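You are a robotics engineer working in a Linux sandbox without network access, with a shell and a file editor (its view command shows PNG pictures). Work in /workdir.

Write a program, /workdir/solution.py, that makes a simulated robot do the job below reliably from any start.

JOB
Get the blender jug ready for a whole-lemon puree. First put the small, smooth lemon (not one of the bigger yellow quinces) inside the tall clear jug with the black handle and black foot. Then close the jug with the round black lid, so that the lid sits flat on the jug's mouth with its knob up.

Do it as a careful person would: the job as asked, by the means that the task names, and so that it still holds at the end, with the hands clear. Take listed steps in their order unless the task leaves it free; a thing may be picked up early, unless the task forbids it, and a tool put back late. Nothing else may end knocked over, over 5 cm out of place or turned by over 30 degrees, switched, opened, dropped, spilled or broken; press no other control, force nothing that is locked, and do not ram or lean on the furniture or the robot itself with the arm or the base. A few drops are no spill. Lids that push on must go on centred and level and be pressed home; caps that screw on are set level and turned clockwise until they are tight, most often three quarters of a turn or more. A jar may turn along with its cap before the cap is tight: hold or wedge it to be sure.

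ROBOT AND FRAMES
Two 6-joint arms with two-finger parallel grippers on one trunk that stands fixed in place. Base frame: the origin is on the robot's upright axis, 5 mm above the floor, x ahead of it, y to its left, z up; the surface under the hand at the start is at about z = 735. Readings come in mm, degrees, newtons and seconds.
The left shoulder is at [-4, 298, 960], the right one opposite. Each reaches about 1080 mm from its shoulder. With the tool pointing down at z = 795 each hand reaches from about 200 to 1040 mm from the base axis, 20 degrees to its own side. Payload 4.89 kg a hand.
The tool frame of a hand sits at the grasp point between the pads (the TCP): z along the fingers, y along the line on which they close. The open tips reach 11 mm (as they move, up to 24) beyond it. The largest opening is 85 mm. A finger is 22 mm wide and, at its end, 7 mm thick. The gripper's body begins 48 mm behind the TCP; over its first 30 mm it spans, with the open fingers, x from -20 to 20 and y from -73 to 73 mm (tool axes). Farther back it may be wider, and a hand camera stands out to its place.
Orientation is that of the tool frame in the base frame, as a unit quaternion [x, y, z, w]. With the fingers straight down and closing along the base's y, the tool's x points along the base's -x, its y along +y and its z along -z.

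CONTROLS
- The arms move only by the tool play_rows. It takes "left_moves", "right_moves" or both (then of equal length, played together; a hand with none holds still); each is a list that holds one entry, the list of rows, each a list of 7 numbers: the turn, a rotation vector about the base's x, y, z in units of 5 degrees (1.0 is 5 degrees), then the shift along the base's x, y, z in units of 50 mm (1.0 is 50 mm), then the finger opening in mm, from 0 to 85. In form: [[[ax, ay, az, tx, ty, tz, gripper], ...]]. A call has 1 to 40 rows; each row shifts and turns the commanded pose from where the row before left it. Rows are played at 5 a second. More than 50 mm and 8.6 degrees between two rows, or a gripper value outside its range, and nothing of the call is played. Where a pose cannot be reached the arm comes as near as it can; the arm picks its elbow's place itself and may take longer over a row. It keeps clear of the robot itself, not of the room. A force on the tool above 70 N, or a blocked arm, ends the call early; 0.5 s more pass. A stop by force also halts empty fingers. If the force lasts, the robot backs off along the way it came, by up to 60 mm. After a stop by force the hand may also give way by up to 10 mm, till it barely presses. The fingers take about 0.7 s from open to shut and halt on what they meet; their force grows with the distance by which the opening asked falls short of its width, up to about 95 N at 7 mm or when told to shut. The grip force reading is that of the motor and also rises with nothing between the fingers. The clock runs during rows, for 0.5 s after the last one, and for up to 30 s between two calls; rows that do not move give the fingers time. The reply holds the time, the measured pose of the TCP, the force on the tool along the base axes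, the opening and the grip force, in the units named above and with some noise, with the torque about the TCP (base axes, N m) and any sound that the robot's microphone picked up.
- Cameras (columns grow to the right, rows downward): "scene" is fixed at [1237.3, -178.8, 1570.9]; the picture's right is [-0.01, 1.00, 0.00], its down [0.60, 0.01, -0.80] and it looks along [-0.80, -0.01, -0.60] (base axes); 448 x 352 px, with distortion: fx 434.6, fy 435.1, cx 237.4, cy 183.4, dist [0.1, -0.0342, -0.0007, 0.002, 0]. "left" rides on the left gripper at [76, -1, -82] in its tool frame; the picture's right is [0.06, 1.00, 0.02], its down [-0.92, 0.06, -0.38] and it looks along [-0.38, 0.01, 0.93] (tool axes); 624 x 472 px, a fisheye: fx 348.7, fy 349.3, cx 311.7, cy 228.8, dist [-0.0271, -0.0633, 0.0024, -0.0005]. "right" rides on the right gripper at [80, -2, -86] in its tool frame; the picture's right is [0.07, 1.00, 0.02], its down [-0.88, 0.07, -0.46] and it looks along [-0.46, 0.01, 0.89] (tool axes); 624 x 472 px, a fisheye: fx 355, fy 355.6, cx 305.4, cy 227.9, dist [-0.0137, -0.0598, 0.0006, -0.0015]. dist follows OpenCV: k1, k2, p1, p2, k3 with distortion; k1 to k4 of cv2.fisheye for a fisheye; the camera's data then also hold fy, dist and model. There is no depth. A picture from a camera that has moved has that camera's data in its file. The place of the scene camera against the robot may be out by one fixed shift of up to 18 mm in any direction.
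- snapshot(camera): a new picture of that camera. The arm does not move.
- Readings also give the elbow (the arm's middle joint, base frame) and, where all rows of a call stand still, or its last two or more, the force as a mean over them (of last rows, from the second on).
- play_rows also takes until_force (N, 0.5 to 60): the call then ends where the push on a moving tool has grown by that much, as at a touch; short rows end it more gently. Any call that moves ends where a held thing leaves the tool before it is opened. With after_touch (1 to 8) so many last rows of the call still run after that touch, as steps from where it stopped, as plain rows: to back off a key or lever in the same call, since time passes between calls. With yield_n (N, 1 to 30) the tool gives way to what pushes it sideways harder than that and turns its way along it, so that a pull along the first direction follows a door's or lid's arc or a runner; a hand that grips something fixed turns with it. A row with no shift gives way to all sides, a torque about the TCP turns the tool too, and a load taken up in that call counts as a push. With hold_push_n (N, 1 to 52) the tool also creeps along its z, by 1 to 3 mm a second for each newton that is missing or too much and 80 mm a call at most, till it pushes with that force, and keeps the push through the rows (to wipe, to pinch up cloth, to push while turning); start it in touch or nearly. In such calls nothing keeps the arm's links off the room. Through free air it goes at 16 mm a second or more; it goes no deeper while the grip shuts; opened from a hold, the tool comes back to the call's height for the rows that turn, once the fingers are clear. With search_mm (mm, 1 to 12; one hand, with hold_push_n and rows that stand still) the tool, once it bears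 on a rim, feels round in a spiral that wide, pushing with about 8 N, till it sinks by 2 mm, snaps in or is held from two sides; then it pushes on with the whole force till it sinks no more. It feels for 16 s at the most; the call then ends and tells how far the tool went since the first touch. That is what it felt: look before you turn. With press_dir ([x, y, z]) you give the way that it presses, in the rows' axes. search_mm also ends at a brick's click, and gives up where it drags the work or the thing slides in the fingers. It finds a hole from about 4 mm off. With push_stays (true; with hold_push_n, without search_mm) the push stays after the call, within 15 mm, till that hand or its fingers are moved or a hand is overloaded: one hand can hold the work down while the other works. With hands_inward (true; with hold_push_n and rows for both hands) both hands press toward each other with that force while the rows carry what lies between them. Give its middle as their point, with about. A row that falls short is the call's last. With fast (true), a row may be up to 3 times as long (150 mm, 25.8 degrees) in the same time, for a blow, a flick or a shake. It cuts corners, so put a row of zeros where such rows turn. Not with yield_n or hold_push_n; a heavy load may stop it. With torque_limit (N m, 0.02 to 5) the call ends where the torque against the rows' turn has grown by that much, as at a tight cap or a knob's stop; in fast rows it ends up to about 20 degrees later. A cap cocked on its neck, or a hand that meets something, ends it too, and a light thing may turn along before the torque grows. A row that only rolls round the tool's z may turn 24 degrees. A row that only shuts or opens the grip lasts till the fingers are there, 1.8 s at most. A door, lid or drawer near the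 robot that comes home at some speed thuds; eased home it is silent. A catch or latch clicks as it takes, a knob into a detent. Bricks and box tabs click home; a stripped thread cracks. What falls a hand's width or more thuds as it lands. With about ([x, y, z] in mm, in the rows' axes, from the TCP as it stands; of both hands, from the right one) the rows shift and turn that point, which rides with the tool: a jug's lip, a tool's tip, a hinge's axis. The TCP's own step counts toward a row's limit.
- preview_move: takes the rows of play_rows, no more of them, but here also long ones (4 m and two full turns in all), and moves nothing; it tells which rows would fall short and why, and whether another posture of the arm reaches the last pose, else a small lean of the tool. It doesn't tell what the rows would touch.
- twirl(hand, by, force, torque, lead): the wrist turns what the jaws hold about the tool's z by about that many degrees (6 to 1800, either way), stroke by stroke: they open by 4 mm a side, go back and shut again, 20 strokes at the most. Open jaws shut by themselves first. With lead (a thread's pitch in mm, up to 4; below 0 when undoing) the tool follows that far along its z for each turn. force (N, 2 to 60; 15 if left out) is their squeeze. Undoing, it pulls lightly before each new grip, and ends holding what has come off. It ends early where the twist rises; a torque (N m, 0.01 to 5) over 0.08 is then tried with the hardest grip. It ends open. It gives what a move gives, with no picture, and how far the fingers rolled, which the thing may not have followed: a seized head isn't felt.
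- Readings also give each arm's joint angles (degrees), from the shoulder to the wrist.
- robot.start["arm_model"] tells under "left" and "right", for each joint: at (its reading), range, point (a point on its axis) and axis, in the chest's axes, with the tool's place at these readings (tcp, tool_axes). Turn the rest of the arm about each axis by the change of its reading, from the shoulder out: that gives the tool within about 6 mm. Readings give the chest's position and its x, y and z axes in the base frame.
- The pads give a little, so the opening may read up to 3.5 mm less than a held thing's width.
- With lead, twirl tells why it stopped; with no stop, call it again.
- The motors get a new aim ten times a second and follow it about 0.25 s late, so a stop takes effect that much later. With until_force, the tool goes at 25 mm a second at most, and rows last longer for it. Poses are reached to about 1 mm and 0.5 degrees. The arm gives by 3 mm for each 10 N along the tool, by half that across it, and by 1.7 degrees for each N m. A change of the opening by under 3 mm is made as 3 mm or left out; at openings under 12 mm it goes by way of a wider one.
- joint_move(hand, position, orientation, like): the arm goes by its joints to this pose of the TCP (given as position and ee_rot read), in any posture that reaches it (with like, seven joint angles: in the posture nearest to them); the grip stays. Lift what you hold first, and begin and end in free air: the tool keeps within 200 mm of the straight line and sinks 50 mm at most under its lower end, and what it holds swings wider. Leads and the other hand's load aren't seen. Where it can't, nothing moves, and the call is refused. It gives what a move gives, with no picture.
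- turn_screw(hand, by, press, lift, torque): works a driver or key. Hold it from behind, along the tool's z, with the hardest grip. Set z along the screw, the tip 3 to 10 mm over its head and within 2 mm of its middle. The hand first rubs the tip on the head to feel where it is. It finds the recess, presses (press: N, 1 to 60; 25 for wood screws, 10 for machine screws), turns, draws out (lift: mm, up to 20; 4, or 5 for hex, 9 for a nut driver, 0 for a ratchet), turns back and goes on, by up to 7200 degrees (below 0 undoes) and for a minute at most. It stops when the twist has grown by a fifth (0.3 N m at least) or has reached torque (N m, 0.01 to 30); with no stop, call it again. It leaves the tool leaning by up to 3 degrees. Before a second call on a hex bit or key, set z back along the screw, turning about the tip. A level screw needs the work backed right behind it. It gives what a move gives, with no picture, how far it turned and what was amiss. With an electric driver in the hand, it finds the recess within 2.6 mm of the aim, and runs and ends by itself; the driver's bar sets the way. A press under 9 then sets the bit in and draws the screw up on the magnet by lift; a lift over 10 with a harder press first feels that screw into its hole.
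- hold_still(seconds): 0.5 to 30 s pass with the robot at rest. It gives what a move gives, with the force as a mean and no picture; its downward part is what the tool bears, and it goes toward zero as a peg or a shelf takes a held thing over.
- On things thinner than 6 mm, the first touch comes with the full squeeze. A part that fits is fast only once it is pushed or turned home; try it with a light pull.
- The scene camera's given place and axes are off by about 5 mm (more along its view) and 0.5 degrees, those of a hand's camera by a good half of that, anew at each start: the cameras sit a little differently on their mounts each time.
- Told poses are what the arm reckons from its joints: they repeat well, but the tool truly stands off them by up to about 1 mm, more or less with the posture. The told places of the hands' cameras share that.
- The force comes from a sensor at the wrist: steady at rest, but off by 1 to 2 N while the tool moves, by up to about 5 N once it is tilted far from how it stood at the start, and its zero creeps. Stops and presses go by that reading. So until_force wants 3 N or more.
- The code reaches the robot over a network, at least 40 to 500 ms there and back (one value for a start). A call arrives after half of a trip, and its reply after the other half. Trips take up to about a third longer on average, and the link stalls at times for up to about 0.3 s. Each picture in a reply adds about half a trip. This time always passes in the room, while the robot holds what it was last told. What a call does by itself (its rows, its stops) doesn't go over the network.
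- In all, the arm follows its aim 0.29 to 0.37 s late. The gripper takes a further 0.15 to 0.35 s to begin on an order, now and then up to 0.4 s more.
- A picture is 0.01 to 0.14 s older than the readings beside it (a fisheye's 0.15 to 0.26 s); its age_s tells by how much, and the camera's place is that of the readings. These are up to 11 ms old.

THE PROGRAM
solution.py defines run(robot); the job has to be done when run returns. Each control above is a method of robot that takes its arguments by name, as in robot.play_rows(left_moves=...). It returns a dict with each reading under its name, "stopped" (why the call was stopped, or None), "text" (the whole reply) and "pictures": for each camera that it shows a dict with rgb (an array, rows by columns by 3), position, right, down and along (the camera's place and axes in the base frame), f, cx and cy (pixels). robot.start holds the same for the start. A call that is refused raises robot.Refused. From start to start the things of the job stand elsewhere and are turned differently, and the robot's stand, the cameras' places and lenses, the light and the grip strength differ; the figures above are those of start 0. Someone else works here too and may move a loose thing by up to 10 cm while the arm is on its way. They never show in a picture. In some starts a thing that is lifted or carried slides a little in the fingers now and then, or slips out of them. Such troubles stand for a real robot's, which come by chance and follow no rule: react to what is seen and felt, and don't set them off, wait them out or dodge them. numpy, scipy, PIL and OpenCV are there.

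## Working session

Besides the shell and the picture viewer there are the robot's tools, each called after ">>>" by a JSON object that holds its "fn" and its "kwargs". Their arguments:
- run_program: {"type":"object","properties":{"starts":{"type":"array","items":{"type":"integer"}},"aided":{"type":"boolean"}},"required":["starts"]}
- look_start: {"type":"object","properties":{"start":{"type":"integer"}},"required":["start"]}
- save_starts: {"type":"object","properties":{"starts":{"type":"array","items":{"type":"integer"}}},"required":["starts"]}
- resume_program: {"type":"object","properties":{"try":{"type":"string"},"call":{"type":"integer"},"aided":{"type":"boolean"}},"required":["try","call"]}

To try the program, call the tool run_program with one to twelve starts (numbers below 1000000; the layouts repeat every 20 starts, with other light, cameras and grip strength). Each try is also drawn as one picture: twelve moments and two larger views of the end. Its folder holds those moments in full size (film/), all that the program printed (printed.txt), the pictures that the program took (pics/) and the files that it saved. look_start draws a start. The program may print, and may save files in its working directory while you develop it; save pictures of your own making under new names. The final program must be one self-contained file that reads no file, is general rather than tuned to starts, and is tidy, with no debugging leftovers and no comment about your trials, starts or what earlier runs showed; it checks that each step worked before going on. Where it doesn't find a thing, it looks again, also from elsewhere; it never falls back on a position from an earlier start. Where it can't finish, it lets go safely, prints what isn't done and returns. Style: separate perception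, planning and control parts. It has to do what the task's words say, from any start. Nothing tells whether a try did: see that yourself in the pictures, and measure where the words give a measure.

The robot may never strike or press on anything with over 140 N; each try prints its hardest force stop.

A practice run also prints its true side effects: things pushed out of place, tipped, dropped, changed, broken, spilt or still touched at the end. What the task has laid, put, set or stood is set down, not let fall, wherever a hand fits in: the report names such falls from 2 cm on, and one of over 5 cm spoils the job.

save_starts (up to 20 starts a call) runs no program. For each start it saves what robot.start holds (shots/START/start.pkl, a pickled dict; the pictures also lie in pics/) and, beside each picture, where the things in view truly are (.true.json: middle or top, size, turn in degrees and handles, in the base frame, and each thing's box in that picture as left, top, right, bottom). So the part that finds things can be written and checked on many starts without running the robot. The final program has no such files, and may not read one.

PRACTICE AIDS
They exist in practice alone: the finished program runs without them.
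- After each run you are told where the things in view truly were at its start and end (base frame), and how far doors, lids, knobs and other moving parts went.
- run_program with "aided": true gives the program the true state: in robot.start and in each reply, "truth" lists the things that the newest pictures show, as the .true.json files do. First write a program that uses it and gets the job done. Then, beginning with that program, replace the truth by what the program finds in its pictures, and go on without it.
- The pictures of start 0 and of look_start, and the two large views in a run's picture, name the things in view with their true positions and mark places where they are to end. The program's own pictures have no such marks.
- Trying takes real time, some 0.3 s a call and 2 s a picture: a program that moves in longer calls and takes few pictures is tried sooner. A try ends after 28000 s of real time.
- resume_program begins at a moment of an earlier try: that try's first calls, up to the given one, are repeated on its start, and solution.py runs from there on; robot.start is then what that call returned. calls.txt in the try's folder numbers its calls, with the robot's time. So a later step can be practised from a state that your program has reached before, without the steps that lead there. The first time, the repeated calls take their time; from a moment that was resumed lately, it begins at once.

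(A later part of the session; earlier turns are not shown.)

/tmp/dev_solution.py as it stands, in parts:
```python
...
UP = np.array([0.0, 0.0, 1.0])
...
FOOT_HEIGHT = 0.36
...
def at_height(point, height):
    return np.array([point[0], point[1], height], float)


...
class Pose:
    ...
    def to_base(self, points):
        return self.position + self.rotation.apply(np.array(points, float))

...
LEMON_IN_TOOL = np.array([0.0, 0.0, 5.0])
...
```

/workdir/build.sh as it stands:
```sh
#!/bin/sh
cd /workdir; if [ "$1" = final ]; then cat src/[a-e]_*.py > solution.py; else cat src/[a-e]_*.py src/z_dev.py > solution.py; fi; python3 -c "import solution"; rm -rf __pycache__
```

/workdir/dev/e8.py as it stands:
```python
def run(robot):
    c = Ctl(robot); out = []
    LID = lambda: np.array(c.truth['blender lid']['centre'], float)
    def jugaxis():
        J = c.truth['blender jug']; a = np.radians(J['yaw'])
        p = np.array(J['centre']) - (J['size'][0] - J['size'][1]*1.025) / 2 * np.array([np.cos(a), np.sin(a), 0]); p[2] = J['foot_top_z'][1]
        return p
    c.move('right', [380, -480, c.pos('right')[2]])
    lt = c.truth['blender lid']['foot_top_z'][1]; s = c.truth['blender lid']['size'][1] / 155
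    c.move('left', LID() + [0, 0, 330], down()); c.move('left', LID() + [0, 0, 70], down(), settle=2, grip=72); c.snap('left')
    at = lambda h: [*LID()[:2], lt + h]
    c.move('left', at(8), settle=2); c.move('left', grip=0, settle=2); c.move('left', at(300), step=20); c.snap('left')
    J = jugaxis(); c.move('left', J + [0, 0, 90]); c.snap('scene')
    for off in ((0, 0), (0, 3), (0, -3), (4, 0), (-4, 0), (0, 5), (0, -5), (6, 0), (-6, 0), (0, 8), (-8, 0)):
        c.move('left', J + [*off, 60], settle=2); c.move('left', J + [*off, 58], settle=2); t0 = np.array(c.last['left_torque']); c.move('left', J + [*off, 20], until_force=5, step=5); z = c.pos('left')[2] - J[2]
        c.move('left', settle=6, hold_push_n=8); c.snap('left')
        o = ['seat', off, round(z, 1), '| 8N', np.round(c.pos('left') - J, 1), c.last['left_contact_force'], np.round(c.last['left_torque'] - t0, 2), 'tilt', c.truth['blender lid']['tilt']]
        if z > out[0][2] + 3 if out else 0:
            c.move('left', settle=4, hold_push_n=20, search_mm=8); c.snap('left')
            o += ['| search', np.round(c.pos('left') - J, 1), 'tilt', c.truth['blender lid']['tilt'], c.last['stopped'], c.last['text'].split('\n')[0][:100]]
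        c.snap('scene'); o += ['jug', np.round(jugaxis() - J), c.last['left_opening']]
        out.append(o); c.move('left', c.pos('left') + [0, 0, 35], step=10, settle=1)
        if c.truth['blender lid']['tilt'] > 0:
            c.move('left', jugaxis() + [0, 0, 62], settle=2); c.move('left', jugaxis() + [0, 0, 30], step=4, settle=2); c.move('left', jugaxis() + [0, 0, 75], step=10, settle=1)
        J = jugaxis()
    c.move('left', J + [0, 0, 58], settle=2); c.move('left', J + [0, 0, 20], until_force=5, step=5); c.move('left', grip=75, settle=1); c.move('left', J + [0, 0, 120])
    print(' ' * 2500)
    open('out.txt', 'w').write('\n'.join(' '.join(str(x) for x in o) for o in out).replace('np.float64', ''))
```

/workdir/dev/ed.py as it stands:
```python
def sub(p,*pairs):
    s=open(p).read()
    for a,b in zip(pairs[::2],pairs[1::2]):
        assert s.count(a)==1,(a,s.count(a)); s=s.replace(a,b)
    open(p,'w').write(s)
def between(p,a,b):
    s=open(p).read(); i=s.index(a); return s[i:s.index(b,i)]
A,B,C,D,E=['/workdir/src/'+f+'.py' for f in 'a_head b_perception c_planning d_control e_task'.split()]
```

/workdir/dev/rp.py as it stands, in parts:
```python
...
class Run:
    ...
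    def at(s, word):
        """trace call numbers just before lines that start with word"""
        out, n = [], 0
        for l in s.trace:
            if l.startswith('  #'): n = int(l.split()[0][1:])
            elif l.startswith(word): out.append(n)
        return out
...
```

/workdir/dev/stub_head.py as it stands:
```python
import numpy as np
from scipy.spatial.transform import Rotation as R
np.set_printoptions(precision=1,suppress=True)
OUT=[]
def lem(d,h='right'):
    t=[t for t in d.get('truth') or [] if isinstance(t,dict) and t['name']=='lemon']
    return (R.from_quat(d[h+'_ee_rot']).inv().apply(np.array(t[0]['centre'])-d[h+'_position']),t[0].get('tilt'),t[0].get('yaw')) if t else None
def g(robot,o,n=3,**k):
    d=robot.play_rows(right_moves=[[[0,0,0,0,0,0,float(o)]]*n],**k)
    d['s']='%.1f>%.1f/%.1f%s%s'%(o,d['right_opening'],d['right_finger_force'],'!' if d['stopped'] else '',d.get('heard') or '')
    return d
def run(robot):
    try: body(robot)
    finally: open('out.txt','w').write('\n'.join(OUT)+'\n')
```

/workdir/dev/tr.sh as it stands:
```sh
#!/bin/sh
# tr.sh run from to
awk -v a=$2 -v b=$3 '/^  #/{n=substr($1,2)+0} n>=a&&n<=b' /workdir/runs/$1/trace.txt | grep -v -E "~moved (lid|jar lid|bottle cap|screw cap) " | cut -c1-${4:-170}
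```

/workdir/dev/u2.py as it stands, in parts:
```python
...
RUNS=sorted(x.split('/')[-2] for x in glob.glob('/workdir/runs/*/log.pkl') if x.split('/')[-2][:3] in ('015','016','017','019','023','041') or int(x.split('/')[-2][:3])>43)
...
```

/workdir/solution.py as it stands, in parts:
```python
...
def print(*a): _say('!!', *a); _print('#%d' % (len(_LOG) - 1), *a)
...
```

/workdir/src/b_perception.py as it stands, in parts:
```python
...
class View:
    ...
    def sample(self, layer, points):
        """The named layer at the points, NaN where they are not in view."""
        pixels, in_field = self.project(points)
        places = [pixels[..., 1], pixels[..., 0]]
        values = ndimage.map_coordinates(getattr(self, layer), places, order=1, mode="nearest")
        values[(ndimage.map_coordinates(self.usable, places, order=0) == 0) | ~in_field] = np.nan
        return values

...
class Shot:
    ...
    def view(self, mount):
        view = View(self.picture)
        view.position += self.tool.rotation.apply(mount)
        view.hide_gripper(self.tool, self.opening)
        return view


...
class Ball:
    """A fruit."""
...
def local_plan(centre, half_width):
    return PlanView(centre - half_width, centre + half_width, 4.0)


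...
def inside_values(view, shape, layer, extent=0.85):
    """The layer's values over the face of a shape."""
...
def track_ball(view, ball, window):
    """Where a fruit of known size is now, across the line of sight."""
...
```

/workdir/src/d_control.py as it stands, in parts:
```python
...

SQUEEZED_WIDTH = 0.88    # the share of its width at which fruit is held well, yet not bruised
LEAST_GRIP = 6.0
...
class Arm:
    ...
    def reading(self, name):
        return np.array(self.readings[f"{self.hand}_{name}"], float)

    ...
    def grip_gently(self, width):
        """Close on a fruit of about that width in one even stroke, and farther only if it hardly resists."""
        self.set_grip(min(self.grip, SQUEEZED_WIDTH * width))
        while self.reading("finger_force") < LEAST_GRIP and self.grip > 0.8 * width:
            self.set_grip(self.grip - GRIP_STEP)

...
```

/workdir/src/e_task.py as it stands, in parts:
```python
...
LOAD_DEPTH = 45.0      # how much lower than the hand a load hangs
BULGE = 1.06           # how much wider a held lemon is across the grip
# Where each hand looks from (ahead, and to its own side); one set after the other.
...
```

>>> {"fn": "run_program", "kwargs": {"starts": [213,1001,1021,215,1016,1050,1074,1011,1046,1066], "aided": true}}

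```text
start 213: the program ran to its end; ended at 181 s after 89 calls; force stops 0; side effects: none; picture: runs/044_start213/film.png
truly, at the start (base frame, mm): lemon middle [796.0, -267.0, 760.0], turned -85.0 degrees; blender jug middle [466.0, 159.0, 827.0], turned -145.0 degrees; blender lid middle [452.0, 343.0, 750.0], turned -9.0 degrees; jar lid middle [648.0, 276.0, 851.0], turned -86.0 degrees; screw cap middle [703.0, 155.0, 867.0], turned 167.0 degrees; measuring jug middle [730.0, 368.0, 805.0], turned 171.0 degrees; jam jar middle [648.0, 276.0, 792.0], turned -86.0 degrees
truly, at the end (base frame, mm): lemon middle [487.0, 183.0, 787.0], turned 4.0 degrees; blender jug middle [466.0, 159.0, 827.0], turned -145.0 degrees; blender lid middle [485.0, 171.0, 929.0], turned -17.0 degrees; wooden spoon middle [572.0, -622.0, 888.0], turned 33.0 degrees; mortar middle [417.0, 550.0, 778.0], turned -77.0 degrees; open primrose flower middle [513.0, -329.0, 813.0], turned -85.0 degrees; mixing beaker middle [509.0, -325.0, 812.0], turned -147.0 degrees; peppermint sprig middle [502.0, -323.0, 801.0], turned -85.0 degrees; wide cooking pot middle [596.0, -596.0, 838.0], turned -85.0 degrees; jar lid middle [378.0, 673.0, 778.0], turned -69.0 degrees; salve jar middle [378.0, 673.0, 756.0], turned -69.0 degrees; jar lid middle [648.0, 276.0, 851.0], turned -86.0 degrees; left heat knob middle [497.0, -679.0, 759.0], turned to 0.0 degrees (shut 0.0, open 130.0)
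truly, parts that move: left heat knob turns from 0 (shut) to 130 (open) degrees: 0 at the start, 0 to 0 on the way, 0 at the end; lid safety pin slides from 0 (shut) to 5 (open) mm: -0 at the start, -0 to -0 on the way, -0 at the end; spray button slides from 0 (shut) to 5 (open) mm: -0 at the start, -0 to -0 on the way, -0 at the end; dial turns from 0 (shut) to 355 (open) degrees: 0 at the start, 0 to 0 on the way, 0 at the end
#89 Done: the lemon is in the jug and the lid sits flat on its mouth.
cpu 20

start 1001: the program ran to its end; ended at 228 s after 99 calls; force stops 0; side effects: none; picture: runs/044_start1001/film.png
truly, at the start (base frame, mm): lemon middle [983.0, -331.0, 759.0], turned -93.0 degrees; blender jug middle [904.0, 205.0, 834.0], turned 178.0 degrees; blender lid middle [668.0, 297.0, 748.0], turned 174.0 degrees; soap dispenser pump middle [704.0, 492.0, 882.0], slid to -0.0 (shut 0.0, open 13.0); jar lid middle [672.0, 41.0, 845.0], turned -157.0 degrees; red rose middle [651.0, -208.0, 803.0], turned -93.0 degrees
truly, at the end (base frame, mm): lemon middle [940.0, 213.0, 790.0], turned 120.0 degrees; blender jug middle [904.0, 205.0, 834.0], turned 178.0 degrees; blender lid middle [930.0, 205.0, 949.0], turned 170.0 degrees; soap dispenser pump middle [704.0, 492.0, 882.0], slid to -0.0 (shut 0.0, open 13.0)
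truly, parts that move: soap dispenser pump slides from 0 (shut) to 13 (open) mm: -0 at the start, -0 to -0 on the way, -0 at the end; lid safety pin slides from 0 (shut) to 5 (open) mm: -0 at the start, -0 to 3.9 on the way, 3.9 at the end; spray button slides from 0 (shut) to 5 (open) mm: -0 at the start, -0 to -0 on the way, -0 at the end
#99 Done: the lemon is in the jug and the lid sits flat on its mouth.
cpu 20

start 1021: the program ran to its end; ended at 490 s after 224 calls; force stops 0; side effects: none; picture: runs/044_start1021/film.png
truly, at the start (base frame, mm): lemon middle [983.0, -331.0, 759.0], turned -93.0 degrees; blender jug middle [904.0, 205.0, 834.0], turned 178.0 degrees; blender lid middle [668.0, 297.0, 748.0], turned 174.0 degrees; soap dispenser pump middle [704.0, 492.0, 882.0], slid to -0.0 (shut 0.0, open 13.0)
truly, at the end (base frame, mm): lemon middle [953.0, 192.0, 787.0], turned 118.0 degrees; blender jug middle [904.0, 205.0, 834.0], turned 178.0 degrees; blender lid middle [931.0, 203.0, 949.0], turned -179.0 degrees; soap dispenser pump middle [704.0, 492.0, 882.0], slid to -0.0 (shut 0.0, open 13.0)
truly, parts that move: soap dispenser pump slides from 0 (shut) to 13 (open) mm: -0 at the start, -0 to -0 on the way, -0 at the end; lid safety pin slides from 0 (shut) to 5 (open) mm: -0 at the start, -0 to 3.9 on the way, 3.9 at the end; spray button slides from 0 (shut) to 5 (open) mm: -0 at the start, -0 to -0 on the way, -0 at the end
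#35 Trouble: the lemon is not to be seen in the fingers.
#101 Trouble: the left hand has lost what it held.
#135 Trouble: the left hand has lost what it held.
#174 Trouble: the left hand has lost what it held.
#224 Done: the lemon is in the jug and the lid sits flat on its mouth.
cpu 44

start 215: the program ran to its end; ended at 176 s after 88 calls; force stops 0; side effects: none; picture: runs/044_start215/film.png
truly, at the start (base frame, mm): lemon middle [762.0, -461.0, 728.0], turned -93.0 degrees; blender jug middle [555.0, 41.0, 802.0], turned -10.0 degrees; blender lid middle [565.0, 257.0, 717.0], turned 163.0 degrees; pink rose middle [455.0, -305.0, 769.0], turned -94.0 degrees; evening primrose flower middle [483.0, -340.0, 767.0], turned -92.0 degrees; mallow flower middle [513.0, -326.0, 755.0], turned -93.0 degrees; red rose middle [435.0, -340.0, 772.0], turned -93.0 degrees; mint sprig middle [520.0, -335.0, 737.0], turned -94.0 degrees; short yarrow sprig middle [448.0, -328.0, 733.0], turned -93.0 degrees
truly, at the end (base frame, mm): lemon middle [506.0, 38.0, 757.0], turned 1.0 degrees; blender jug middle [555.0, 41.0, 802.0], turned -10.0 degrees; blender lid middle [531.0, 45.0, 915.0], turned 144.0 degrees; open primrose flower middle [440.0, -483.0, 786.0], turned -93.0 degrees; peppermint sprig middle [429.0, -475.0, 773.0], turned -93.0 degrees; mixing beaker middle [436.0, -478.0, 785.0], turned -156.0 degrees; red rose middle [435.0, -340.0, 772.0], turned -93.0 degrees; evening primrose flower middle [483.0, -340.0, 767.0], turned -92.0 degrees; mortar middle [501.0, 491.0, 740.0], turned -103.0 degrees; pink rose middle [455.0, -305.0, 769.0], turned -94.0 degrees; white yarrow sprig middle [451.0, -404.0, 744.0], turned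 -91.0 degrees; pink yarrow sprig middle [433.0, -386.0, 735.0], turned -93.0 degrees; marigold sprig middle [477.0, -402.0, 741.0], turned -91.0 degrees; rosebud sprig middle [496.0, -402.0, 743.0], turned -91.0 degrees; rosemary sprig middle [499.0, -399.0, 735.0], turned -92.0 degrees; lemon balm sprig middle [512.0, -372.0, 743.0], turned -92.0 degrees
truly, parts that move: spray button slides from 0 (shut) to 4 (open) mm: -0 at the start, -0 to -0 on the way, -0 at the end
#88 Done: the lemon is in the jug and the lid sits flat on its mouth.
cpu 20

start 1016: the program ran to its end; ended at 255 s after 121 calls; force stops 0; side effects: lemon broken; picture: runs/044_start1016/film.png
truly, at the start (base frame, mm): lemon middle [782.0, -417.0, 852.0], turned -91.0 degrees; blender jug middle [546.0, 28.0, 927.0], turned -91.0 degrees; blender lid middle [514.0, 248.0, 842.0], turned 134.0 degrees
truly, at the end (base frame, mm): lemon middle [558.0, 30.0, 879.0], turned 45.0 degrees; blender jug middle [547.0, 28.0, 927.0], turned -91.0 degrees; blender lid middle [547.0, 54.0, 1039.0], turned 149.0 degrees; open primrose flower middle [463.0, -452.0, 911.0], turned -91.0 degrees; peppermint sprig middle [452.0, -445.0, 898.0], turned -91.0 degrees; mixing beaker middle [459.0, -448.0, 910.0], turned -153.0 degrees; red rose middle [452.0, -310.0, 899.0], turned -91.0 degrees; mortar middle [514.0, 472.0, 871.0], turned -47.0 degrees; wooden spoon middle [495.0, -781.0, 996.0], turned 28.0 degrees; lid middle [583.0, 596.0, 904.0], turned -79.0 degrees; evening primrose flower middle [500.0, -308.0, 891.0], turned -88.0 degrees; white yarrow sprig middle [471.0, -373.0, 869.0], turned -88.0 degrees; pink rose middle [470.0, -274.0, 896.0],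 turned -91.0 degrees; pink yarrow sprig middle [452.0, -356.0, 859.0], turned -91.0 degrees; marigold sprig middle [496.0, -370.0, 866.0], turned -89.0 degrees; rosebud sprig middle [515.0, -370.0, 868.0], turned -88.0 degrees
truly, parts that move: spray button slides from 0 (shut) to 6 (open) mm: -0 at the start, -0 to -0 on the way, -0 at the end; lid safety pin slides from 0 (shut) to 5 (open) mm: -0 at the start, -0 to -0 on the way, -0 at the end
#63 Trouble: the lid has moved.
#121 Done: the lemon is in the jug and the lid sits flat on its mouth.
cpu 26

start 1050: the program ran to its end; ended at 284 s after 134 calls; force stops 0; side effects: none; picture: runs/044_start1050/film.png
truly, at the start (base frame, mm): lemon middle [745.0, -430.0, 749.0], turned -93.0 degrees; blender jug middle [576.0, 24.0, 817.0], turned -161.0 degrees; blender lid middle [491.0, 212.0, 739.0], turned 178.0 degrees; screw cap middle [643.0, 277.0, 852.0], turned 1.0 degrees; stock bottle middle [643.0, 277.0, 790.0], turned 1.0 degrees; measuring jug middle [752.0, 238.0, 792.0], turned 118.0 degrees; evening primrose flower middle [489.0, -323.0, 785.0], turned -91.0 degrees; pink rose middle [464.0, -290.0, 788.0], turned -93.0 degrees; mallow flower middle [516.0, -309.0, 774.0], turned -92.0 degrees; red rose middle [446.0, -322.0, 791.0], turned -93.0 degrees; open primrose flower middle [452.0, -453.0, 802.0], turned -93.0 degrees; wilted primrose flower middle [490.0, -384.0, 769.0], turned -104.0 degrees; lemon balm sprig middle [516.0, -351.0, 762.0], turned -92.0 degrees; thyme sprig middle [538.0, -349.0, 754.0], turned -92.0 degrees; mint sprig middle [523.0, -318.0, 758.0], turned -94.0 degrees; mixing beaker middle [448.0, -449.0, 801.0], turned -155.0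 degrees
truly, at the end (base frame, mm): lemon middle [586.0, 51.0, 774.0], turned -9.0 degrees; blender jug middle [576.0, 24.0, 817.0], turned -161.0 degrees; blender lid middle [597.0, 31.0, 920.0], turned 171.0 degrees; open primrose flower middle [452.0, -453.0, 802.0], turned -93.0 degrees; mixing beaker middle [448.0, -449.0, 801.0], turned -155.0 degrees; peppermint sprig middle [441.0, -446.0, 790.0], turned -93.0 degrees; jar lid middle [456.0, 545.0, 766.0], turned -131.0 degrees; mortar middle [475.0, 429.0, 768.0], turned -57.0 degrees; lid middle [555.0, 530.0, 794.0], turned -35.0 degrees; wooden spoon middle [470.0, -755.0, 877.0], turned 26.0 degrees; red rose middle [446.0, -322.0, 791.0], turned -93.0 degrees; evening primrose flower middle [489.0, -323.0, 785.0], turned -91.0 degrees; white yarrow sprig middle [461.0, -381.0, 764.0], turned -91.0 degrees; pink rose middle [464.0, -290.0, 788.0], turned -93.0 degrees; pink yarrow sprig middle [444.0, -365.0, 755.0], turned -93.0 degrees; marigold sprig middle [484.0, -379.0, 761.0], turned -91.0 degrees
truly, parts that move: spray button slides from 0 (shut) to 5 (open) mm: -0 at the start, -0 to -0 on the way, -0 at the end; dial turns from 0 (shut) to 355 (open) degrees: 0 at the start, 0 to 0 on the way, 0 at the end; lid safety pin slides from 0 (shut) to 5 (open) mm: -0 at the start, -0 to -0 on the way, -0 at the end
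#61 Trouble: the lid has moved.
#104 Trouble: the jug has moved.
#134 Done: the lemon is in the jug and the lid sits flat on its mouth.
cpu 28

start 1074: the program ran to its end; ended at 174 s after 88 calls; force stops 0; side effects: none; picture: runs/044_start1074/film.png
truly, at the start (base frame, mm): lemon middle [702.0, -344.0, 774.0], turned -87.0 degrees; blender jug middle [352.0, 52.0, 842.0], turned 93.0 degrees; blender lid middle [353.0, 278.0, 764.0], turned -122.0 degrees; lid safety pin middle [350.0, 95.0, 934.0], slid to -0.0 (shut 0.0, open 5.0); pink rose middle [409.0, -232.0, 814.0], turned -87.0 degrees; evening primrose flower middle [438.0, -262.0, 809.0], turned -85.0 degrees; red rose middle [394.0, -267.0, 816.0], turned -87.0 degrees; mint sprig middle [470.0, -254.0, 782.0], turned -88.0 degrees; thyme sprig middle [489.0, -283.0, 779.0], turned -87.0 degrees; lemon balm sprig middle [467.0, -288.0, 787.0], turned -86.0 degrees; short yarrow sprig middle [405.0, -255.0, 779.0], turned -87.0 degrees; oval grater middle [553.0, -214.0, 768.0], turned -99.0 degrees; clover sprig middle [409.0, -270.0, 774.0], turned -87.0 degrees; rosemary sprig middle [459.0, -313.0, 781.0], turned -85.0 degrees; rosebud sprig middle [456.0, -317.0, 788.0], turned -85.0 degrees; open primrose flower middle [413.0, -396.0, 827.0], turned -87.0 degrees
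truly, at the end (base frame, mm): lemon middle [345.0, 9.0, 799.0], turned -5.0 degrees; blender jug middle [352.0, 51.0, 842.0], turned 93.0 degrees; blender lid middle [352.0, 28.0, 944.0], turned -155.0 degrees; wooden spoon middle [463.0, -694.0, 905.0], turned 31.0 degrees; open primrose flower middle [413.0, -396.0, 827.0], turned -87.0 degrees; screw cap middle [617.0, 466.0, 884.0], turned -48.0 degrees; mixing beaker middle [409.0, -392.0, 826.0], turned -149.0 degrees; peppermint sprig middle [402.0, -389.0, 815.0], turned -87.0 degrees; mortar middle [399.0, 511.0, 789.0], turned -58.0 degrees; wide cooking pot middle [488.0, -668.0, 854.0], turned -87.0 degrees; red rose middle [394.0, -267.0, 816.0], turned -87.0 degrees; pestle middle [515.0, 479.0, 765.0], turned -117.0 degrees; white yarrow sprig middle [415.0, -323.0, 788.0], turned -85.0 degrees; evening primrose flower middle [438.0, -262.0, 809.0], turned -85.0 degrees; marigold sprig middle [438.0, -319.0, 786.0], turned -86.0 degrees; rosebud sprig middle [456.0, -317.0, 788.0], turned -85.0 degrees
truly, parts that move: lid safety pin slides from 0 (shut) to 5 (open) mm: -0 at the start, -0 to -0 on the way, -0 at the end; spray button slides from 0 (shut) to 5 (open) mm: -0 at the start, -0 to -0 on the way, -0 at the end
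#88 Done: the lemon is in the jug and the lid sits flat on its mouth.
cpu 20

start 1011: the program ran to its end; ended at 195 s after 88 calls; force stops 0; side effects: none; picture: runs/044_start1011/film.png
truly, at the start (base frame, mm): lemon middle [691.0, -438.0, 708.0], turned -95.0 degrees; blender jug middle [465.0, 41.0, 778.0], turned -90.0 degrees; blender lid middle [465.0, 226.0, 698.0], turned -81.0 degrees; screw cap middle [703.0, 2.0, 795.0], turned -177.0 degrees; pink rose middle [408.0, -283.0, 748.0], turned -95.0 degrees; evening primrose flower middle [433.0, -317.0, 745.0], turned -93.0 degrees; mallow flower middle [462.0, -304.0, 734.0], turned -95.0 degrees; red rose middle [388.0, -315.0, 750.0], turned -95.0 degrees; mint sprig middle [468.0, -313.0, 717.0], turned -96.0 degrees; measuring jug middle [720.0, 244.0, 750.0], turned 130.0 degrees; short yarrow sprig middle [401.0, -305.0, 714.0], turned -95.0 degrees; thyme sprig middle [483.0, -346.0, 712.0], turned -94.0 degrees; lemon balm sprig middle [460.0, -347.0, 722.0], turned -94.0 degrees
truly, at the end (base frame, mm): lemon middle [454.0, 46.0, 735.0], turned -5.0 degrees; blender jug middle [465.0, 40.0, 778.0], turned -90.0 degrees; blender lid middle [464.0, 64.0, 884.0], turned -82.0 degrees; open primrose flower middle [389.0, -450.0, 763.0], turned -95.0 degrees; mixing beaker middle [386.0, -445.0, 762.0], turned -157.0 degrees; peppermint sprig middle [379.0, -442.0, 751.0], turned -95.0 degrees; wooden spoon middle [397.0, -761.0, 832.0], turned 23.0 degrees; mortar middle [452.0, 428.0, 721.0], turned -81.0 degrees; red rose middle [388.0, -315.0, 750.0], turned -95.0 degrees; bunch of leaves middle [386.0, -445.0, 706.0], turned -95.0 degrees; jar lid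 middle [447.0, 585.0, 722.0], turned -139.0 degrees; evening primrose flower middle [433.0, -317.0, 745.0], turned -93.0 degrees; white yarrow sprig middle [402.0, -376.0, 724.0], turned -94.0 degrees; marigold sprig middle [425.0, -375.0, 721.0], turned -94.0 degrees; lid middle [578.0, 533.0, 748.0], turned -56.0 degrees; pink rose middle [408.0, -283.0, 748.0], turned -95.0 degrees
truly, parts that move: spray button slides from 0 (shut) to 4 (open) mm: -0 at the start, -0 to -0 on the way, -0 at the end; dial turns from 0 (shut) to 355 (open) degrees: 0 at the start, 0 to 0 on the way, 0 at the end; lid safety pin slides from 0 (shut) to 5 (open) mm: -0 at the start, -0 to -0 on the way, -0 at the end
#88 Done: the lemon is in the jug and the lid sits flat on its mouth.
cpu 20

start 1046: the program ran to its end; ended at 180 s after 88 calls; force stops 0; side effects: none; picture: runs/044_start1046/film.png
truly, at the start (base frame, mm): lemon middle [684.0, -425.0, 805.0], turned -95.0 degrees; blender jug middle [484.0, 92.0, 880.0], turned 156.0 degrees; blender lid middle [466.0, 347.0, 794.0], turned 25.0 degrees; screw cap middle [702.0, 134.0, 910.0], turned 20.0 degrees; measuring jug middle [723.0, 288.0, 851.0], turned 132.0 degrees; stock bottle middle [702.0, 134.0, 846.0], turned 20.0 degrees; pink rose middle [382.0, -261.0, 848.0], turned -95.0 degrees; red rose middle [361.0, -296.0, 851.0], turned -94.0 degrees
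truly, at the end (base frame, mm): lemon middle [483.0, 81.0, 834.0], turned 13.0 degrees; blender jug middle [484.0, 92.0, 880.0], turned 156.0 degrees; blender lid middle [507.0, 81.0, 992.0], turned -2.0 degrees; open primrose flower middle [363.0, -439.0, 864.0], turned -94.0 degrees; mixing beaker middle [359.0, -434.0, 862.0], turned -157.0 degrees; peppermint sprig middle [352.0, -431.0, 850.0], turned -94.0 degrees; wooden spoon middle [373.0, -770.0, 944.0], turned 24.0 degrees; mortar middle [470.0, 541.0, 822.0], turned -115.0 degrees; red rose middle [361.0, -296.0, 851.0], turned -94.0 degrees; bunch of leaves middle [359.0, -434.0, 803.0], turned -94.0 degrees; evening primrose flower middle [409.0, -297.0, 844.0], turned -93.0 degrees; white yarrow sprig middle [375.0, -360.0, 821.0], turned -93.0 degrees; marigold sprig middle [401.0, -359.0, 818.0], turned -93.0 degrees; rosebud sprig middle [420.0, -360.0, 820.0], turned -92.0 degrees; pink rose middle [382.0, -261.0, 848.0], turned -95.0 degrees; lid middle [520.0, 668.0, 853.0], turned -97.0 degrees
truly, parts that move: lid safety pin slides from 0 (shut) to 5 (open) mm: -0 at the start, -0 to -0 on the way, -0 at the end; spray button slides from 0 (shut) to 6 (open) mm: -0 at the start, -0 to -0 on the way, -0 at the end
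#88 Done: the lemon is in the jug and the lid sits flat on its mouth.
cpu 20

start 1066: the program ran to its end; ended at 171 s after 88 calls; force stops 0; side effects: none; picture: runs/044_start1066/film.png
truly, at the start (base frame, mm): lemon middle [684.0, -425.0, 805.0], turned -95.0 degrees; blender jug middle [484.0, 92.0, 880.0], turned 156.0 degrees; blender lid middle [466.0, 347.0, 794.0], turned 25.0 degrees; screw cap middle [702.0, 134.0, 910.0], turned 20.0 degrees
truly, at the end (base frame, mm): lemon middle [483.0, 81.0, 834.0], turned 10.0 degrees; blender jug middle [484.0, 92.0, 880.0], turned 156.0 degrees; blender lid middle [507.0, 79.0, 992.0], turned 6.0 degrees; open primrose flower middle [363.0, -439.0, 864.0], turned -94.0 degrees; mixing beaker middle [359.0, -434.0, 862.0], turned -157.0 degrees; peppermint sprig middle [352.0, -431.0, 850.0], turned -94.0 degrees; wooden spoon middle [373.0, -770.0, 944.0], turned 24.0 degrees; mortar middle [470.0, 541.0, 822.0], turned -115.0 degrees; red rose middle [361.0, -296.0, 851.0], turned -94.0 degrees; bunch of leaves middle [359.0, -434.0, 803.0], turned -94.0 degrees; evening primrose flower middle [409.0, -297.0, 844.0], turned -93.0 degrees; white yarrow sprig middle [375.0, -360.0, 821.0], turned -93.0 degrees; marigold sprig middle [401.0, -359.0, 818.0], turned -92.0 degrees; rosebud sprig middle [420.0, -360.0, 820.0], turned -92.0 degrees; pink rose middle [382.0, -261.0, 848.0], turned -95.0 degrees; lid middle [520.0, 668.0, 853.0], turned -97.0 degrees
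truly, parts that move: lid safety pin slides from 0 (shut) to 5 (open) mm: -0 at the start, -0 to -0 on the way, -0 at the end; spray button slides from 0 (shut) to 6 (open) mm: -0 at the start, -0 to -0 on the way, -0 at the end
#88 Done: the lemon is in the jug and the lid sits flat on its mouth.
cpu 20
```

```bash
cd /workdir && ./build.sh final; for n in 213 1001 1021 215 1016 1050 1074 1011 1046 1066; do echo -n "$n $(grep -m1 measure_ball runs/044_start$n/trace.txt | grep -o ' r[0-9.]*') "; grep -E ' o (4[0-9]|5[0-9]) ' runs/044_start$n/trace.txt | awk '{for(i=1;i<=NF;i++) if($i=="o") {printf "%s%s %s>%s/%s%s; ", $1,$2,$(i+1),$(i+2),$(i+3), (NF>i+5?"!":"")}}' | cut -c1-190; done; dev/tr.sh 044_start1016 20 44 | cut -c1-150 | grep -v snap; dev/tr.sh 044_start1021 31 36 | cut -c1-130
```

```text
213  r28.7 #27r 51>52.0/5.4; #28r 47>51.1/12.8; #30r 47>51.1/12.4; #32r 47>51.1/12.4; #33r 47>51.1/12.1; #35r 47>51.1/11.8; #39r 47>51.1/12.4; #41r 47>50.8/11.8; #68l 48>48.4/0.1; 
1001  r31.8 #26r 56>57.3/9.4; #28r 56>57.3/9.1; #30r 56>57.3/8.9; #31r 56>57.3/8.7; #37l 59>62.1/13.7; #39l 59>61.6/9.9; #42l 59>61.1/9.9; #44l 59>61.1/9.2; #48l 59>61.1/9.8; #50l 59>61.1/9.2; #77l 55>5
1021  r31.8 #26r 56>58.5/7.4; #28r 56>58.5/7.3; #30r 56>58.5/7.3; #31r 56>58.5/7.4; #37r 56>58.0/6.2; #51r 56>58.0/6.3; #57l 59>62.7/12.6; #59l 59>62.4/10.8; #63l 59>61.5/8.5; #65l 59>61.5/8.5; #69l 59>
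215  r30.6 #26r 54>56.7/12.3; #28r 54>56.7/11.6; #30r 54>56.7/11.8; #31r 54>56.7/12.2; #33r 54>56.7/11.7; #37r 54>56.7/11.7; #39r 54>56.7/11.7; #66l 53>53.3/0.0; 
1016  r31.1 #26r 55>55.5/1.2!; #27r 52>59.3/2.0!; #28r 49>51.7/16.3; #30r 49>51.3/18.0; #32r 49>51.3/18.0; #33r 49>51.3/17.3; #35r 49>51.3/18.3; #39r 49>51.3/17.9; #41r 49>51.3/18.3; #100l 54>53.2/0.1; 
1050  r28.4 #26r 50>53.2/9.6; #28r 50>53.2/10.0; #30r 50>53.2/10.2; #31r 50>53.2/10.4; #33r 50>53.2/9.6; #37r 50>53.2/9.9; #39r 50>53.2/9.8; #98l 49>49.3/0.0; 
1074  r27.8 #26r 49>51.7/12.0; #28r 49>51.7/12.1; #30r 49>51.7/11.7; #31r 49>51.7/11.8; #33r 49>51.7/11.9; #37r 49>51.3/11.6; #39r 49>51.3/11.1; #66l 49>49.0/0.1; 
1011  r28.5 #26r 50>54.0/16.3; #28r 50>54.0/16.7; #30r 50>54.0/16.5; #31r 50>54.0/16.5; #33r 50>54.0/15.8; #37r 50>54.0/16.1; #39r 50>54.0/16.1; #66l 50>50.4/0.0; 
1046  r30.6 #26r 54>57.2/8.1; #28r 54>56.8/8.0; #30r 54>56.8/7.4; #31r 54>56.8/6.9; #33r 54>56.8/7.4; #37r 54>56.8/7.5; #39r 54>56.8/7.4; #66l 54>53.2/0.1; 
1066  r30.9 #26r 54>57.3/17.0; #28r 54>56.8/20.8; #30r 54>56.8/20.8; #31r 54>56.8/20.1; #33r 54>56.8/20.4; #37r 54>56.8/20.6; #39r 54>56.8/20.6; #66l 54>53.2/0.1; 
likely_lemons [<[ 780.2 -417.   853.2] r31.1 s0.80 err mon [-1.8  0.   1.2]>, <[ 835.9 -471.9  853.7] r34.9 s0.78 err mon [ 53.9 -54.9   1.7]>, <[ 748
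measure_ball <[ 780.1 -417.   853.3] r31.1 s0.81 err mon [-1.9  0.   1.3]>
lemon_doubt 0.20
plan_lemon_grasp <[ 778.2 -415.2  859.7] cam 138 from 138 lean 32>
  #21 r [ 832.7 -417.2 1199.6] F [-0.5, 0.3, 0.7] o 75 75.2 0.0   
  #22 r [ 738.9 -380.   945.2] F [-1.0, -0.6, 0.9] o 75 75.2 0.0   
track_ball <[ 781.1 -416.3  853.6] r31.1 s0.94 err mon [-0.9  0.7  1.6]>
  #24 r [ 779.1 -413.2  859. ] F [-1.1, -0.2, 1.1] o 75 75.2 0.1 {'until_force': 6}  
track_ball <[ 779.9 -415.4  852.8] r31.1 s0.96 err mon [-2.1  1.6  0.8]>
  #26 r [ 779.9 -413.3  859. ] F [-0.9, -0.2, 0.9] o 55 55.5 1.2  stopped in row 3 (right hand): the held thing left the tool; the commanded pose is n
     ~moved lemon [ 0.  3. -1.] 17
  #27 r [ 779.5 -412.9  859.1] F [-0.7, 0.2, 1.3] o 52 59.3 2.0  stopped in row 3 (right hand): the held thing left the tool; the commanded pose is no
  #28 r [ 779.  -412.8  859.7] F [-0.8, -0.3, 4.1] o 49 51.7 16.3   
  #30 r [ 767.6 -401.9  885. ] F [-0.8, -0.5, -0.4] o 49 51.3 18.0   
leaves_came_along False
  #32 r [ 738.4 -380.   944.2] F [-0.6, -0.4, -0.4] o 49 51.3 18.0   
find_jug_feet [[[550.   55.  848.3], 0.25], [[ 800.  -635.   848.3], 0.07], [[ 895.  -765.   848.3], 0.04]]
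  #33 r [ 597.4   54.9 1185.3] F [-0.1, 0.1, -0.6] o 49 51.3 17.3   
track_ball <[ 594.8   53.1 1177.5] r31.1 s0.97 err mon [-2.2 -1.9  2.5]>
  #35 r [ 548.9  106.1 1184.4] F [0.0, -0.3, -1.5] o 49 51.3 18.3   
track_ball <[ 546.4  104.2 1176.5] r31.1 s1.00 err mon [-2.6 -1.8  2.5]>
track_mouth <[ 545.8   53.7 1030.9] r71.3 s0.94 t0.0 err jug [-0.6 -0.1 -1.1]>
measure_disc <[ 545.8   53.4 1032.5] r71.2 s0.83 t0.0 err jug [-0.6 -0.4  0.5]>
is_mouth True
holds_lemon False
  #37 l [ 505.5  363.2 1229. ] F [0.5, 0.1, 0.1] o 85 85.1 0.1   
  #39 r [ 545.9   53.4 1092.4] F [-0.1, -0.1, -0.7] o 49 51.3 17.9   
looks_unchanged True
entry_depth 26.03
  #41 r [ 546.1   53.3 1006.4] F [-0.4, 0.0, -0.8] o 49 51.3 18.3 {'until_force': 4}  
looks_unchanged True
     ~moved lemon [  12.  -22. -117.] 80
  #43 r [ 546.1   53.4 1006.4] F [-0.4, -0.3, 0.6] o 61 61.2 0.0   thud
track_ball <[538.8  44.4 990.8] r31.1 s0.16 err mon [-19.2  13.4 111.8]>
  #31 r [ 640.3   -5.  1164.9] F [0.2, 2.0, -2.4] o 56 58.5 7.4   
  #32 l [ 379.4  480.  1171.3] F [-0.4, 0.3, 0.0] o 77 77.2 0.0   
  #33 l [ 639.8   96.6 1205.2] F [-1.6, -0.1, -1.2] o 77 77.2 0.1   
  #34 snap right
  #35 snap left
track_ball <[ 639.3    2.5 1163.7] r31.8 s0.97 err mon [-1.7  1.5  1.7]>
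!! Trouble: the lemon is not to be seen in the fingers.
  #36 l [ 639.9   96.6 1205.2] F [-1.7, -0.2, -1.0] o 85 85.2 0.0   
```

```bash
cd /workdir && python3 - <<'EOF'
import re,numpy as np
for run,col in (('039_start25',4),('040_start25',3)):
    L=[l.split() for l in open(f'runs/{run}/out.txt') if l[0]=='C']
    X=[]
    for l in L:
        o,op,F=map(float,re.findall(r'[\d.]+',l[col+1])[:3]); X.append((int(l[col]),o,op,F,l[2]))
    E=[]
    for p,x in zip(X,X[1:]):
        if not p[0] and x[4][0]!='r': E.append((p[3]+2.2*(p[1]-x[1]),x[0],x[3]))
    E=np.array(E)
    print(run,[(a,int(E[(E[:,0]>=a)&(E[:,0]<b),1].sum()),int(((E[:,0]>=a)&(E[:,0]<b)).sum())) for a,b in ((-9,6),(6,9),(9,12),(12,15),(15,40))])
print([x[3] for x in X if x[4]=='deep'])
EOF
cat > dev/body_d.py <<'EOF'
def place(robot,d,want,turn,o):
    r=R.from_quat(d['right_ee_rot']); s=r.apply(lem(d)[0]-want)
    return robot.play_rows(right_moves=[[[0,0,float(turn),*(s/100).tolist(),float(o)]]*2])
def body(robot):
    rng=np.random.default_rng(SEED); d=g(robot,74,1); t=[t for t in d['truth'] if isinstance(t,dict) and t['name']=='lemon'][0]
    base=t['size'][0]*0.87; OUT.append(str(t['size'])); F0=None; z0=R.from_quat(d['right_ee_rot'])
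    for c in range(COUNT):
        m=MODES[c%len(MODES)]
        a=(z0*R.from_quat(d['right_ee_rot']).inv()).as_rotvec(degrees=True)[2]/10+rng.uniform(-.5,.5)
        d=place(robot,d,np.array([0,0,5])+rng.uniform(-1.5,1.5,3),a,base+18); o=base+rng.uniform(-.3,.3)+m
        d=g(robot,o); F=d['right_finger_force']; k=bool(d['stopped']); s=d['s']
        if k:
            e=g(robot,o); s+=' '+e['s']
            for _ in range(3):
                g(robot,base+18,1); e=g(robot,base-2); s+=' '+e['s']
                if not e['stopped']: base+=(e['right_finger_force']-15)/2.5
        elif m==0: base+=0.25*(F-11)
        OUT.append('C %d %s %d %s'%(c,m,k,s))
        d=g(robot,base+18,1)
EOF
(cat dev/stub_head.py dev/body_d.py; echo "SEED=1; COUNT=400; MODES=[0,-1.5,0,-3]") > solution.py
```

```text
039_start25 [(-9, 4, 43), (6, 5, 38), (9, 6, 29), (12, 0, 26), (15, 1, 45)]
040_start25 [(-9, 0, 8), (6, 0, 17), (9, 2, 48), (12, 2, 40), (15, 1, 74)]
[16.9, 23.0, 24.0, 22.3, 21.6, 19.3, 19.3, 22.7, 18.2, 30.7, 30.2, 26.6, 24.9, 21.6, 29.7, 25.2, 18.5, 23.9, 25.7, 31.6, 24.8, 24.0, 23.9, 27.6, 12.1, 25.5, 19.6, 31.2, 22.6, 24.7, 29.2, 28.5, 24.1, 2.2, 23.5, 10.4, 19.3, 14.8, 16.4, 22.8, 19.2, 11.0, 0.9, 23.8, 29.0, 21.9, 10.7, 20.6, 17.1, 24.0]
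```

>>> {"fn": "resume_program", "kwargs": {"try": "044_start1016", "call": 25, "aided": true}}

```text
start 1016: the program ran to its end; ended at 2892 s after 1495 calls; force stops 0; side effects: lemon broken; quince was pushed out of place; quince was pushed out of place; the hand isn't clear of lemon; picture: runs/045_start1016/film.png
truly, at the start (base frame, mm): lemon middle [782.0, -417.0, 852.0], turned -91.0 degrees; blender jug middle [546.0, 28.0, 927.0], turned -91.0 degrees; blender lid middle [514.0, 248.0, 842.0], turned 134.0 degrees
truly, at the end (base frame, mm): lemon middle [776.0, -547.0, 851.0], turned -100.0 degrees; blender jug middle [546.0, 28.0, 927.0], turned -91.0 degrees; blender lid middle [514.0, 248.0, 842.0], turned 134.0 degrees; quince middle [726.0, -616.0, 855.0], turned -153.0 degrees; leafy quince middle [831.0, -505.0, 868.0], turned -34.0 degrees; glass jar middle [799.0, -648.0, 890.0], turned -139.0 degrees; table spoon middle [605.0, -617.0, 830.0], turned -20.0 degrees; loose thyme stalk middle [697.0, -393.0, 836.0], turned -91.0 degrees; mobile phone middle [604.0, -507.0, 827.0], turned -69.0 degrees; bottle cap middle [914.0, -431.0, 831.0], turned -132.0 degrees; spray bottle middle [703.0, -715.0, 870.0], turned -148.0 degrees; spray button middle [703.0, -715.0, 927.0], slid to -0.0 (shut 0.0, open 6.0); plastic stopper middle [712.0, -344.0, 840.0], turned -91.0 degrees; crumpled tissue middle [737.0, -283.0, 854.0]; glass water bottle middle [849.0, -810.0, 970.0], turned -144.0 degrees; oval grater middle [628.0, -265.0, 846.0], turned -103.0 degrees
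truly, parts that move: spray button slides from 0 (shut) to 6 (open) mm: -0 at the start, -0 to -0 on the way, -0 at the end
```

```bash
cd /workdir && ./build.sh final; f=$(ls -d runs/04*_start1016 | tail -1)/out.txt; awk '/^C/{n[$3]++; k[$3]+=$4} END{for(m in n) print m,k[m],n[m]}' $f; head -10 $f; grep '!' $f | head -30; tail -4 $f
```

```text
-3 0 100
-1.5 1 100
0 41 200
[62.0, 65.0, 61.0]
C 0 0 0 53.8>55.9/14.1
C 1 -1.5 0 52.9>56.2/18.3
C 2 0 0 54.6>56.6/8.9
C 3 -3 0 51.0>55.5/27.8
C 4 0 0 54.5>56.2/8.7
C 5 -1.5 0 52.4>55.5/15.2
C 6 0 0 53.7>56.2/10.6
C 7 -3 0 50.3>54.3/22.7
C 8 0 0 53.7>55.9/10.1
C 20 0 1 53.2>54.0/0.3! 53.2>54.3/2.8 51.0>59.3/1.6! 51.0>52.8/1.7! 51.0>52.1/4.6
C 22 0 1 49.0>58.5/0.0! 49.0>50.5/5.1 46.9>49.0/13.0 46.1>49.0/15.4 46.2>49.0/15.0
C 24 0 1 48.2>51.3/0.1! 48.2>53.6/1.5! 46.2>48.6/13.1 45.5>47.9/16.6 46.1>48.6/13.1
C 26 0 1 47.5>49.8/3.9! 47.5>49.0/9.5 45.3>48.3/16.8 46.1>48.3/15.6 46.3>48.6/12.0
C 38 0 1 47.5>56.2/1.4! 47.5>50.2/9.6! 45.8>48.3/13.9 45.4>48.3/14.6 45.2>47.9/18.6
C 40 0 1 48.9>51.7/0.1! 48.9>49.8/3.6 46.7>48.3/11.2 45.1>47.9/14.2 44.8>47.5/16.7
C 66 0 1 46.1>48.6/9.4! 46.1>47.9/6.0! 44.2>46.7/14.9 44.2>46.7/16.7 44.9>47.1/13.0
C 68 0 1 46.1>49.8/3.0! 46.1>55.5/0.0! 44.1>46.7/17.5 45.1>47.1/10.2 43.1>46.4/21.9
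C 72 0 1 46.2>50.2/4.7! 46.2>47.9/11.2 43.9>47.5/18.2 45.2>47.9/12.8 44.3>47.5/19.2
C 78 0 1 45.2>47.5/9.3! 45.2>47.1/10.3 43.2>46.4/18.1 44.5>46.7/14.2 44.2>46.7/14.6
C 80 0 1 46.1>49.0/10.5! 46.1>47.9/11.1 44.0>47.1/18.2 45.3>47.9/10.4 43.4>47.1/19.9
C 81 -1.5 1 45.8>52.1/1.4! 45.8>47.5/6.2 45.4>54.7/0.0 39.4>44.8/31.8 46.1>47.5/2.8!
C 82 0 1 47.9>51.7/0.1! 47.9>48.6/3.1 46.1>47.5/7.6 43.2>46.4/19.6 45.0>47.5/9.6
C 84 0 1 44.7>47.5/12.2! 44.7>46.7/9.6 42.8>46.0/15.1 42.9>46.0/15.0 42.9>45.6/18.8
C 98 0 1 44.4>46.7/8.1! 44.4>46.0/9.5 42.2>45.2/18.4 43.6>46.0/9.8 41.5>45.2/19.9
C 112 0 1 44.4>47.9/1.4! 44.4>46.4/8.8 42.4>45.6/18.7 43.9>46.0/13.0 43.1>46.0/14.6
C 132 0 1 44.6>52.1/1.5! 44.6>53.6/1.8! 42.5>45.2/18.4 43.8>46.7/14.5! 43.8>46.0/9.0
C 144 0 1 44.3>53.6/0.1! 44.3>46.4/7.4 42.2>45.2/16.5 42.8>45.6/14.4 42.6>45.6/14.7
C 150 0 1 44.2>47.1/15.1! 44.2>46.4/8.6 41.9>45.2/19.3 43.6>46.0/13.0 42.8>45.6/15.0
C 168 0 1 44.0>53.2/0.1! 44.0>45.6/10.9 42.1>44.8/17.9 43.3>45.6/10.0 41.3>44.8/22.8
C 174 0 1 44.3>47.5/11.1! 44.3>46.7/8.6! 42.2>45.2/18.4 43.6>45.6/9.5 41.4>44.8/23.1
C 180 0 1 44.8>54.3/0.5! 44.8>46.0/8.2 43.0>45.6/13.5 42.4>45.2/17.8 43.5>45.6/12.8
C 182 0 1 44.5>50.5/0.9! 44.5>46.0/7.4 42.6>45.2/13.2 41.9>45.2/18.5 43.3>45.6/13.4
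C 184 0 1 44.6>44.5/42.7! 44.6>46.0/8.0 42.6>45.6/14.8 42.6>45.6/15.4 42.7>45.6/13.8
C 190 0 1 44.4>46.7/9.8! 44.4>46.4/12.0 42.6>46.0/16.7 43.3>46.4/14.1 42.9>46.0/15.8
C 192 0 1 45.5>47.5/10.4! 45.5>47.1/6.5 43.2>46.4/13.2 42.5>46.0/18.9 44.1>46.4/10.1
C 196 0 1 44.1>52.8/1.8! 44.1>46.0/9.7 42.2>45.2/19.1 43.9>46.7/11.3! 43.9>46.7/13.0!
C 198 0 1 45.6>49.0/0.0! 45.6>46.7/7.3 43.9>46.0/13.5 43.3>46.0/13.9 42.8>46.0/16.0
C 204 0 1 44.8>54.3/0.0! 44.8>54.3/0.0! 42.6>45.6/14.7 42.5>45.6/15.6 42.7>45.6/14.2
C 210 0 1 44.3>47.9/15.5! 44.3>46.4/13.0 42.1>46.0/19.0 43.7>46.4/13.3 43.1>46.0/14.6
C 396 0 0 45.4>46.7/5.0
C 397 -1.5 0 41.9>44.8/18.8
C 398 0 0 43.7>46.4/0.1
C 399 -3 0 37.8>44.1/33.2
```

```bash
cd /workdir/dev && python3 - <<'EOF'
from ed import *
sub(D,'SQUEEZED_WIDTH = 0.88   ','SQUEEZED_WIDTH = 0.835  ',
'while self.reading("finger_force") < LEAST_GRIP and self.grip > 0.8 * width:','if self.reading("finger_force") < LEAST_GRIP:')
sub(E,'BULGE = 1.06','BULGE = 1.07')
EOF
grep -n -B4 -A1 'looks_unchanged' ../runs/044_start1050/trace.txt | grep -E 'snap|looks' | tr '\n' ' '; grep -E '#(8[0-9]|9[0-3]) snap' ../runs/044_start1050/trace.txt | tr '\n' ' '; cat > u7.py <<'EOF'
from u2 import *
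r=Run('044_start1021')
for j in (34,54):
    v=r.view(j); b=track_ball(v,Ball(v.tool.to_base(LEMON_IN_TOOL),31.8),18.); print(b.support,np.mean(inside_values(v,b,'yellow')),np.percentile(inside_values(v,b,'yellow'),75))
EOF
python3 u7.py; cat log.py | head -20
```

```text
59-  #36 snap left 61-  #38 snap left 62:looks_unchanged True 65-  #40 snap left 66:looks_unchanged True 161-  #102 snap left 164-  #104 snap right 165:looks_unchanged False 184-  #117 snap left 187-  #119 snap right 188:looks_unchanged True 189-  #120 snap left   #82 snap left   #84 snap left   #86 snap left   #88 snap left   #90 snap right   #93 snap left 0.95 0.09230121 0.29006848
0.975 0.20077594 0.44687992
import pickle,glob,cv2,numpy as np
def load(run):
    L=pickle.load(open(f'/workdir/runs/{run}/log.pkl','rb'))
    fs=[f for f in sorted(glob.glob(f'/workdir/runs/{run}/pics/*.png')) if '/000_' not in f]; i=0
    for name,kw,d in L:
        for c,p in d['pictures'].items():
            if name=='start': p['file']=f'/workdir/runs/{run}/pics/000_{c}.png'
            elif i<len(fs):
                assert fs[i].endswith(c+'.png'); p['file']=fs[i]; i+=1
    return L
def pic(L,n,cam=None):
    d=L[n][2]; c=cam or list(d['pictures'])[0]; p=dict(d['pictures'][c]); p['rgb']=cv2.imread(p['file'])[...,::-1].copy(); return c,p
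if __name__=='__main__':
    import sys,os
    out,cols=sys.argv[1],int(sys.argv[2]); ims=[]; sc=float(os.environ.get('SC',0.7))
    if os.path.exists(out): os.remove(out)
    for a in sys.argv[3:]:
        run,ns=a.split(':'); L=load(run)
        for n in ns.split(','):
            im=cv2.resize(pic(L,int(n))[1]['rgb'][...,::-1],(int(624*sc),int(472*sc)),interpolation=cv2.INTER_AREA); cv2.putText(im,f'{run}:{n}',(3,12),0,.45,(0,255,255),1); ims.append(im)
```

```bash
cd /workdir/dev && python3 log.py /tmp/u.png 2 044_start1050:90,104 && cat > u8.py <<'EOF'
from u2 import *
def corr(before, after, centre, hw):
    points = local_plan(centre, hw).points + centre[2] * UP
    first, second = (view.sample("shade", points) for view in (before, after)); seen = ~np.isnan(first + second)
    return first,second,seen
def pairs(r):
    for n in r.at('looks_unchanged'):
        h=r.L[n][1]['camera']; last=max(i for i in range(n) if h+'_moves' in r.L[i][1]); ref=min(j for j in r.snaps if j>last and r.L[j][1]['camera']==h); yield ref,n
if __name__=='__main__':
  X=[]
  for run in RUNS:
    r=Run(run)
    for ref,n in pairs(r):
        a,b,s=corr(r.view(ref),r.view(n),at_height(r.T['jug'],r.z0+FOOT_HEIGHT*r.R),r.T['jr']); X.append((round(np.corrcoef(a[s],b[s])[0,1],3),round(s.mean(),2),run,ref,n))
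  print(len(X),*sorted(X)[:8],sep='\n')
EOF
python3 u8.py | sed 's/np.float64//g'
```

```text
135
((0.905), (1.0), '044_start1050', 90, 104)
((0.967), (1.0), '017_start30', 91, 104)
((0.974), (1.0), '041_start1053', 91, 105)
((0.983), (1.0), '044_start1011', 58, 72)
((0.985), (1.0), '044_start1016', 92, 106)
((0.988), (1.0), '016_start38', 96, 109)
((0.988), (1.0), '017_start27', 97, 110)
((0.991), (1.0), '023_start204', 60, 74)
```

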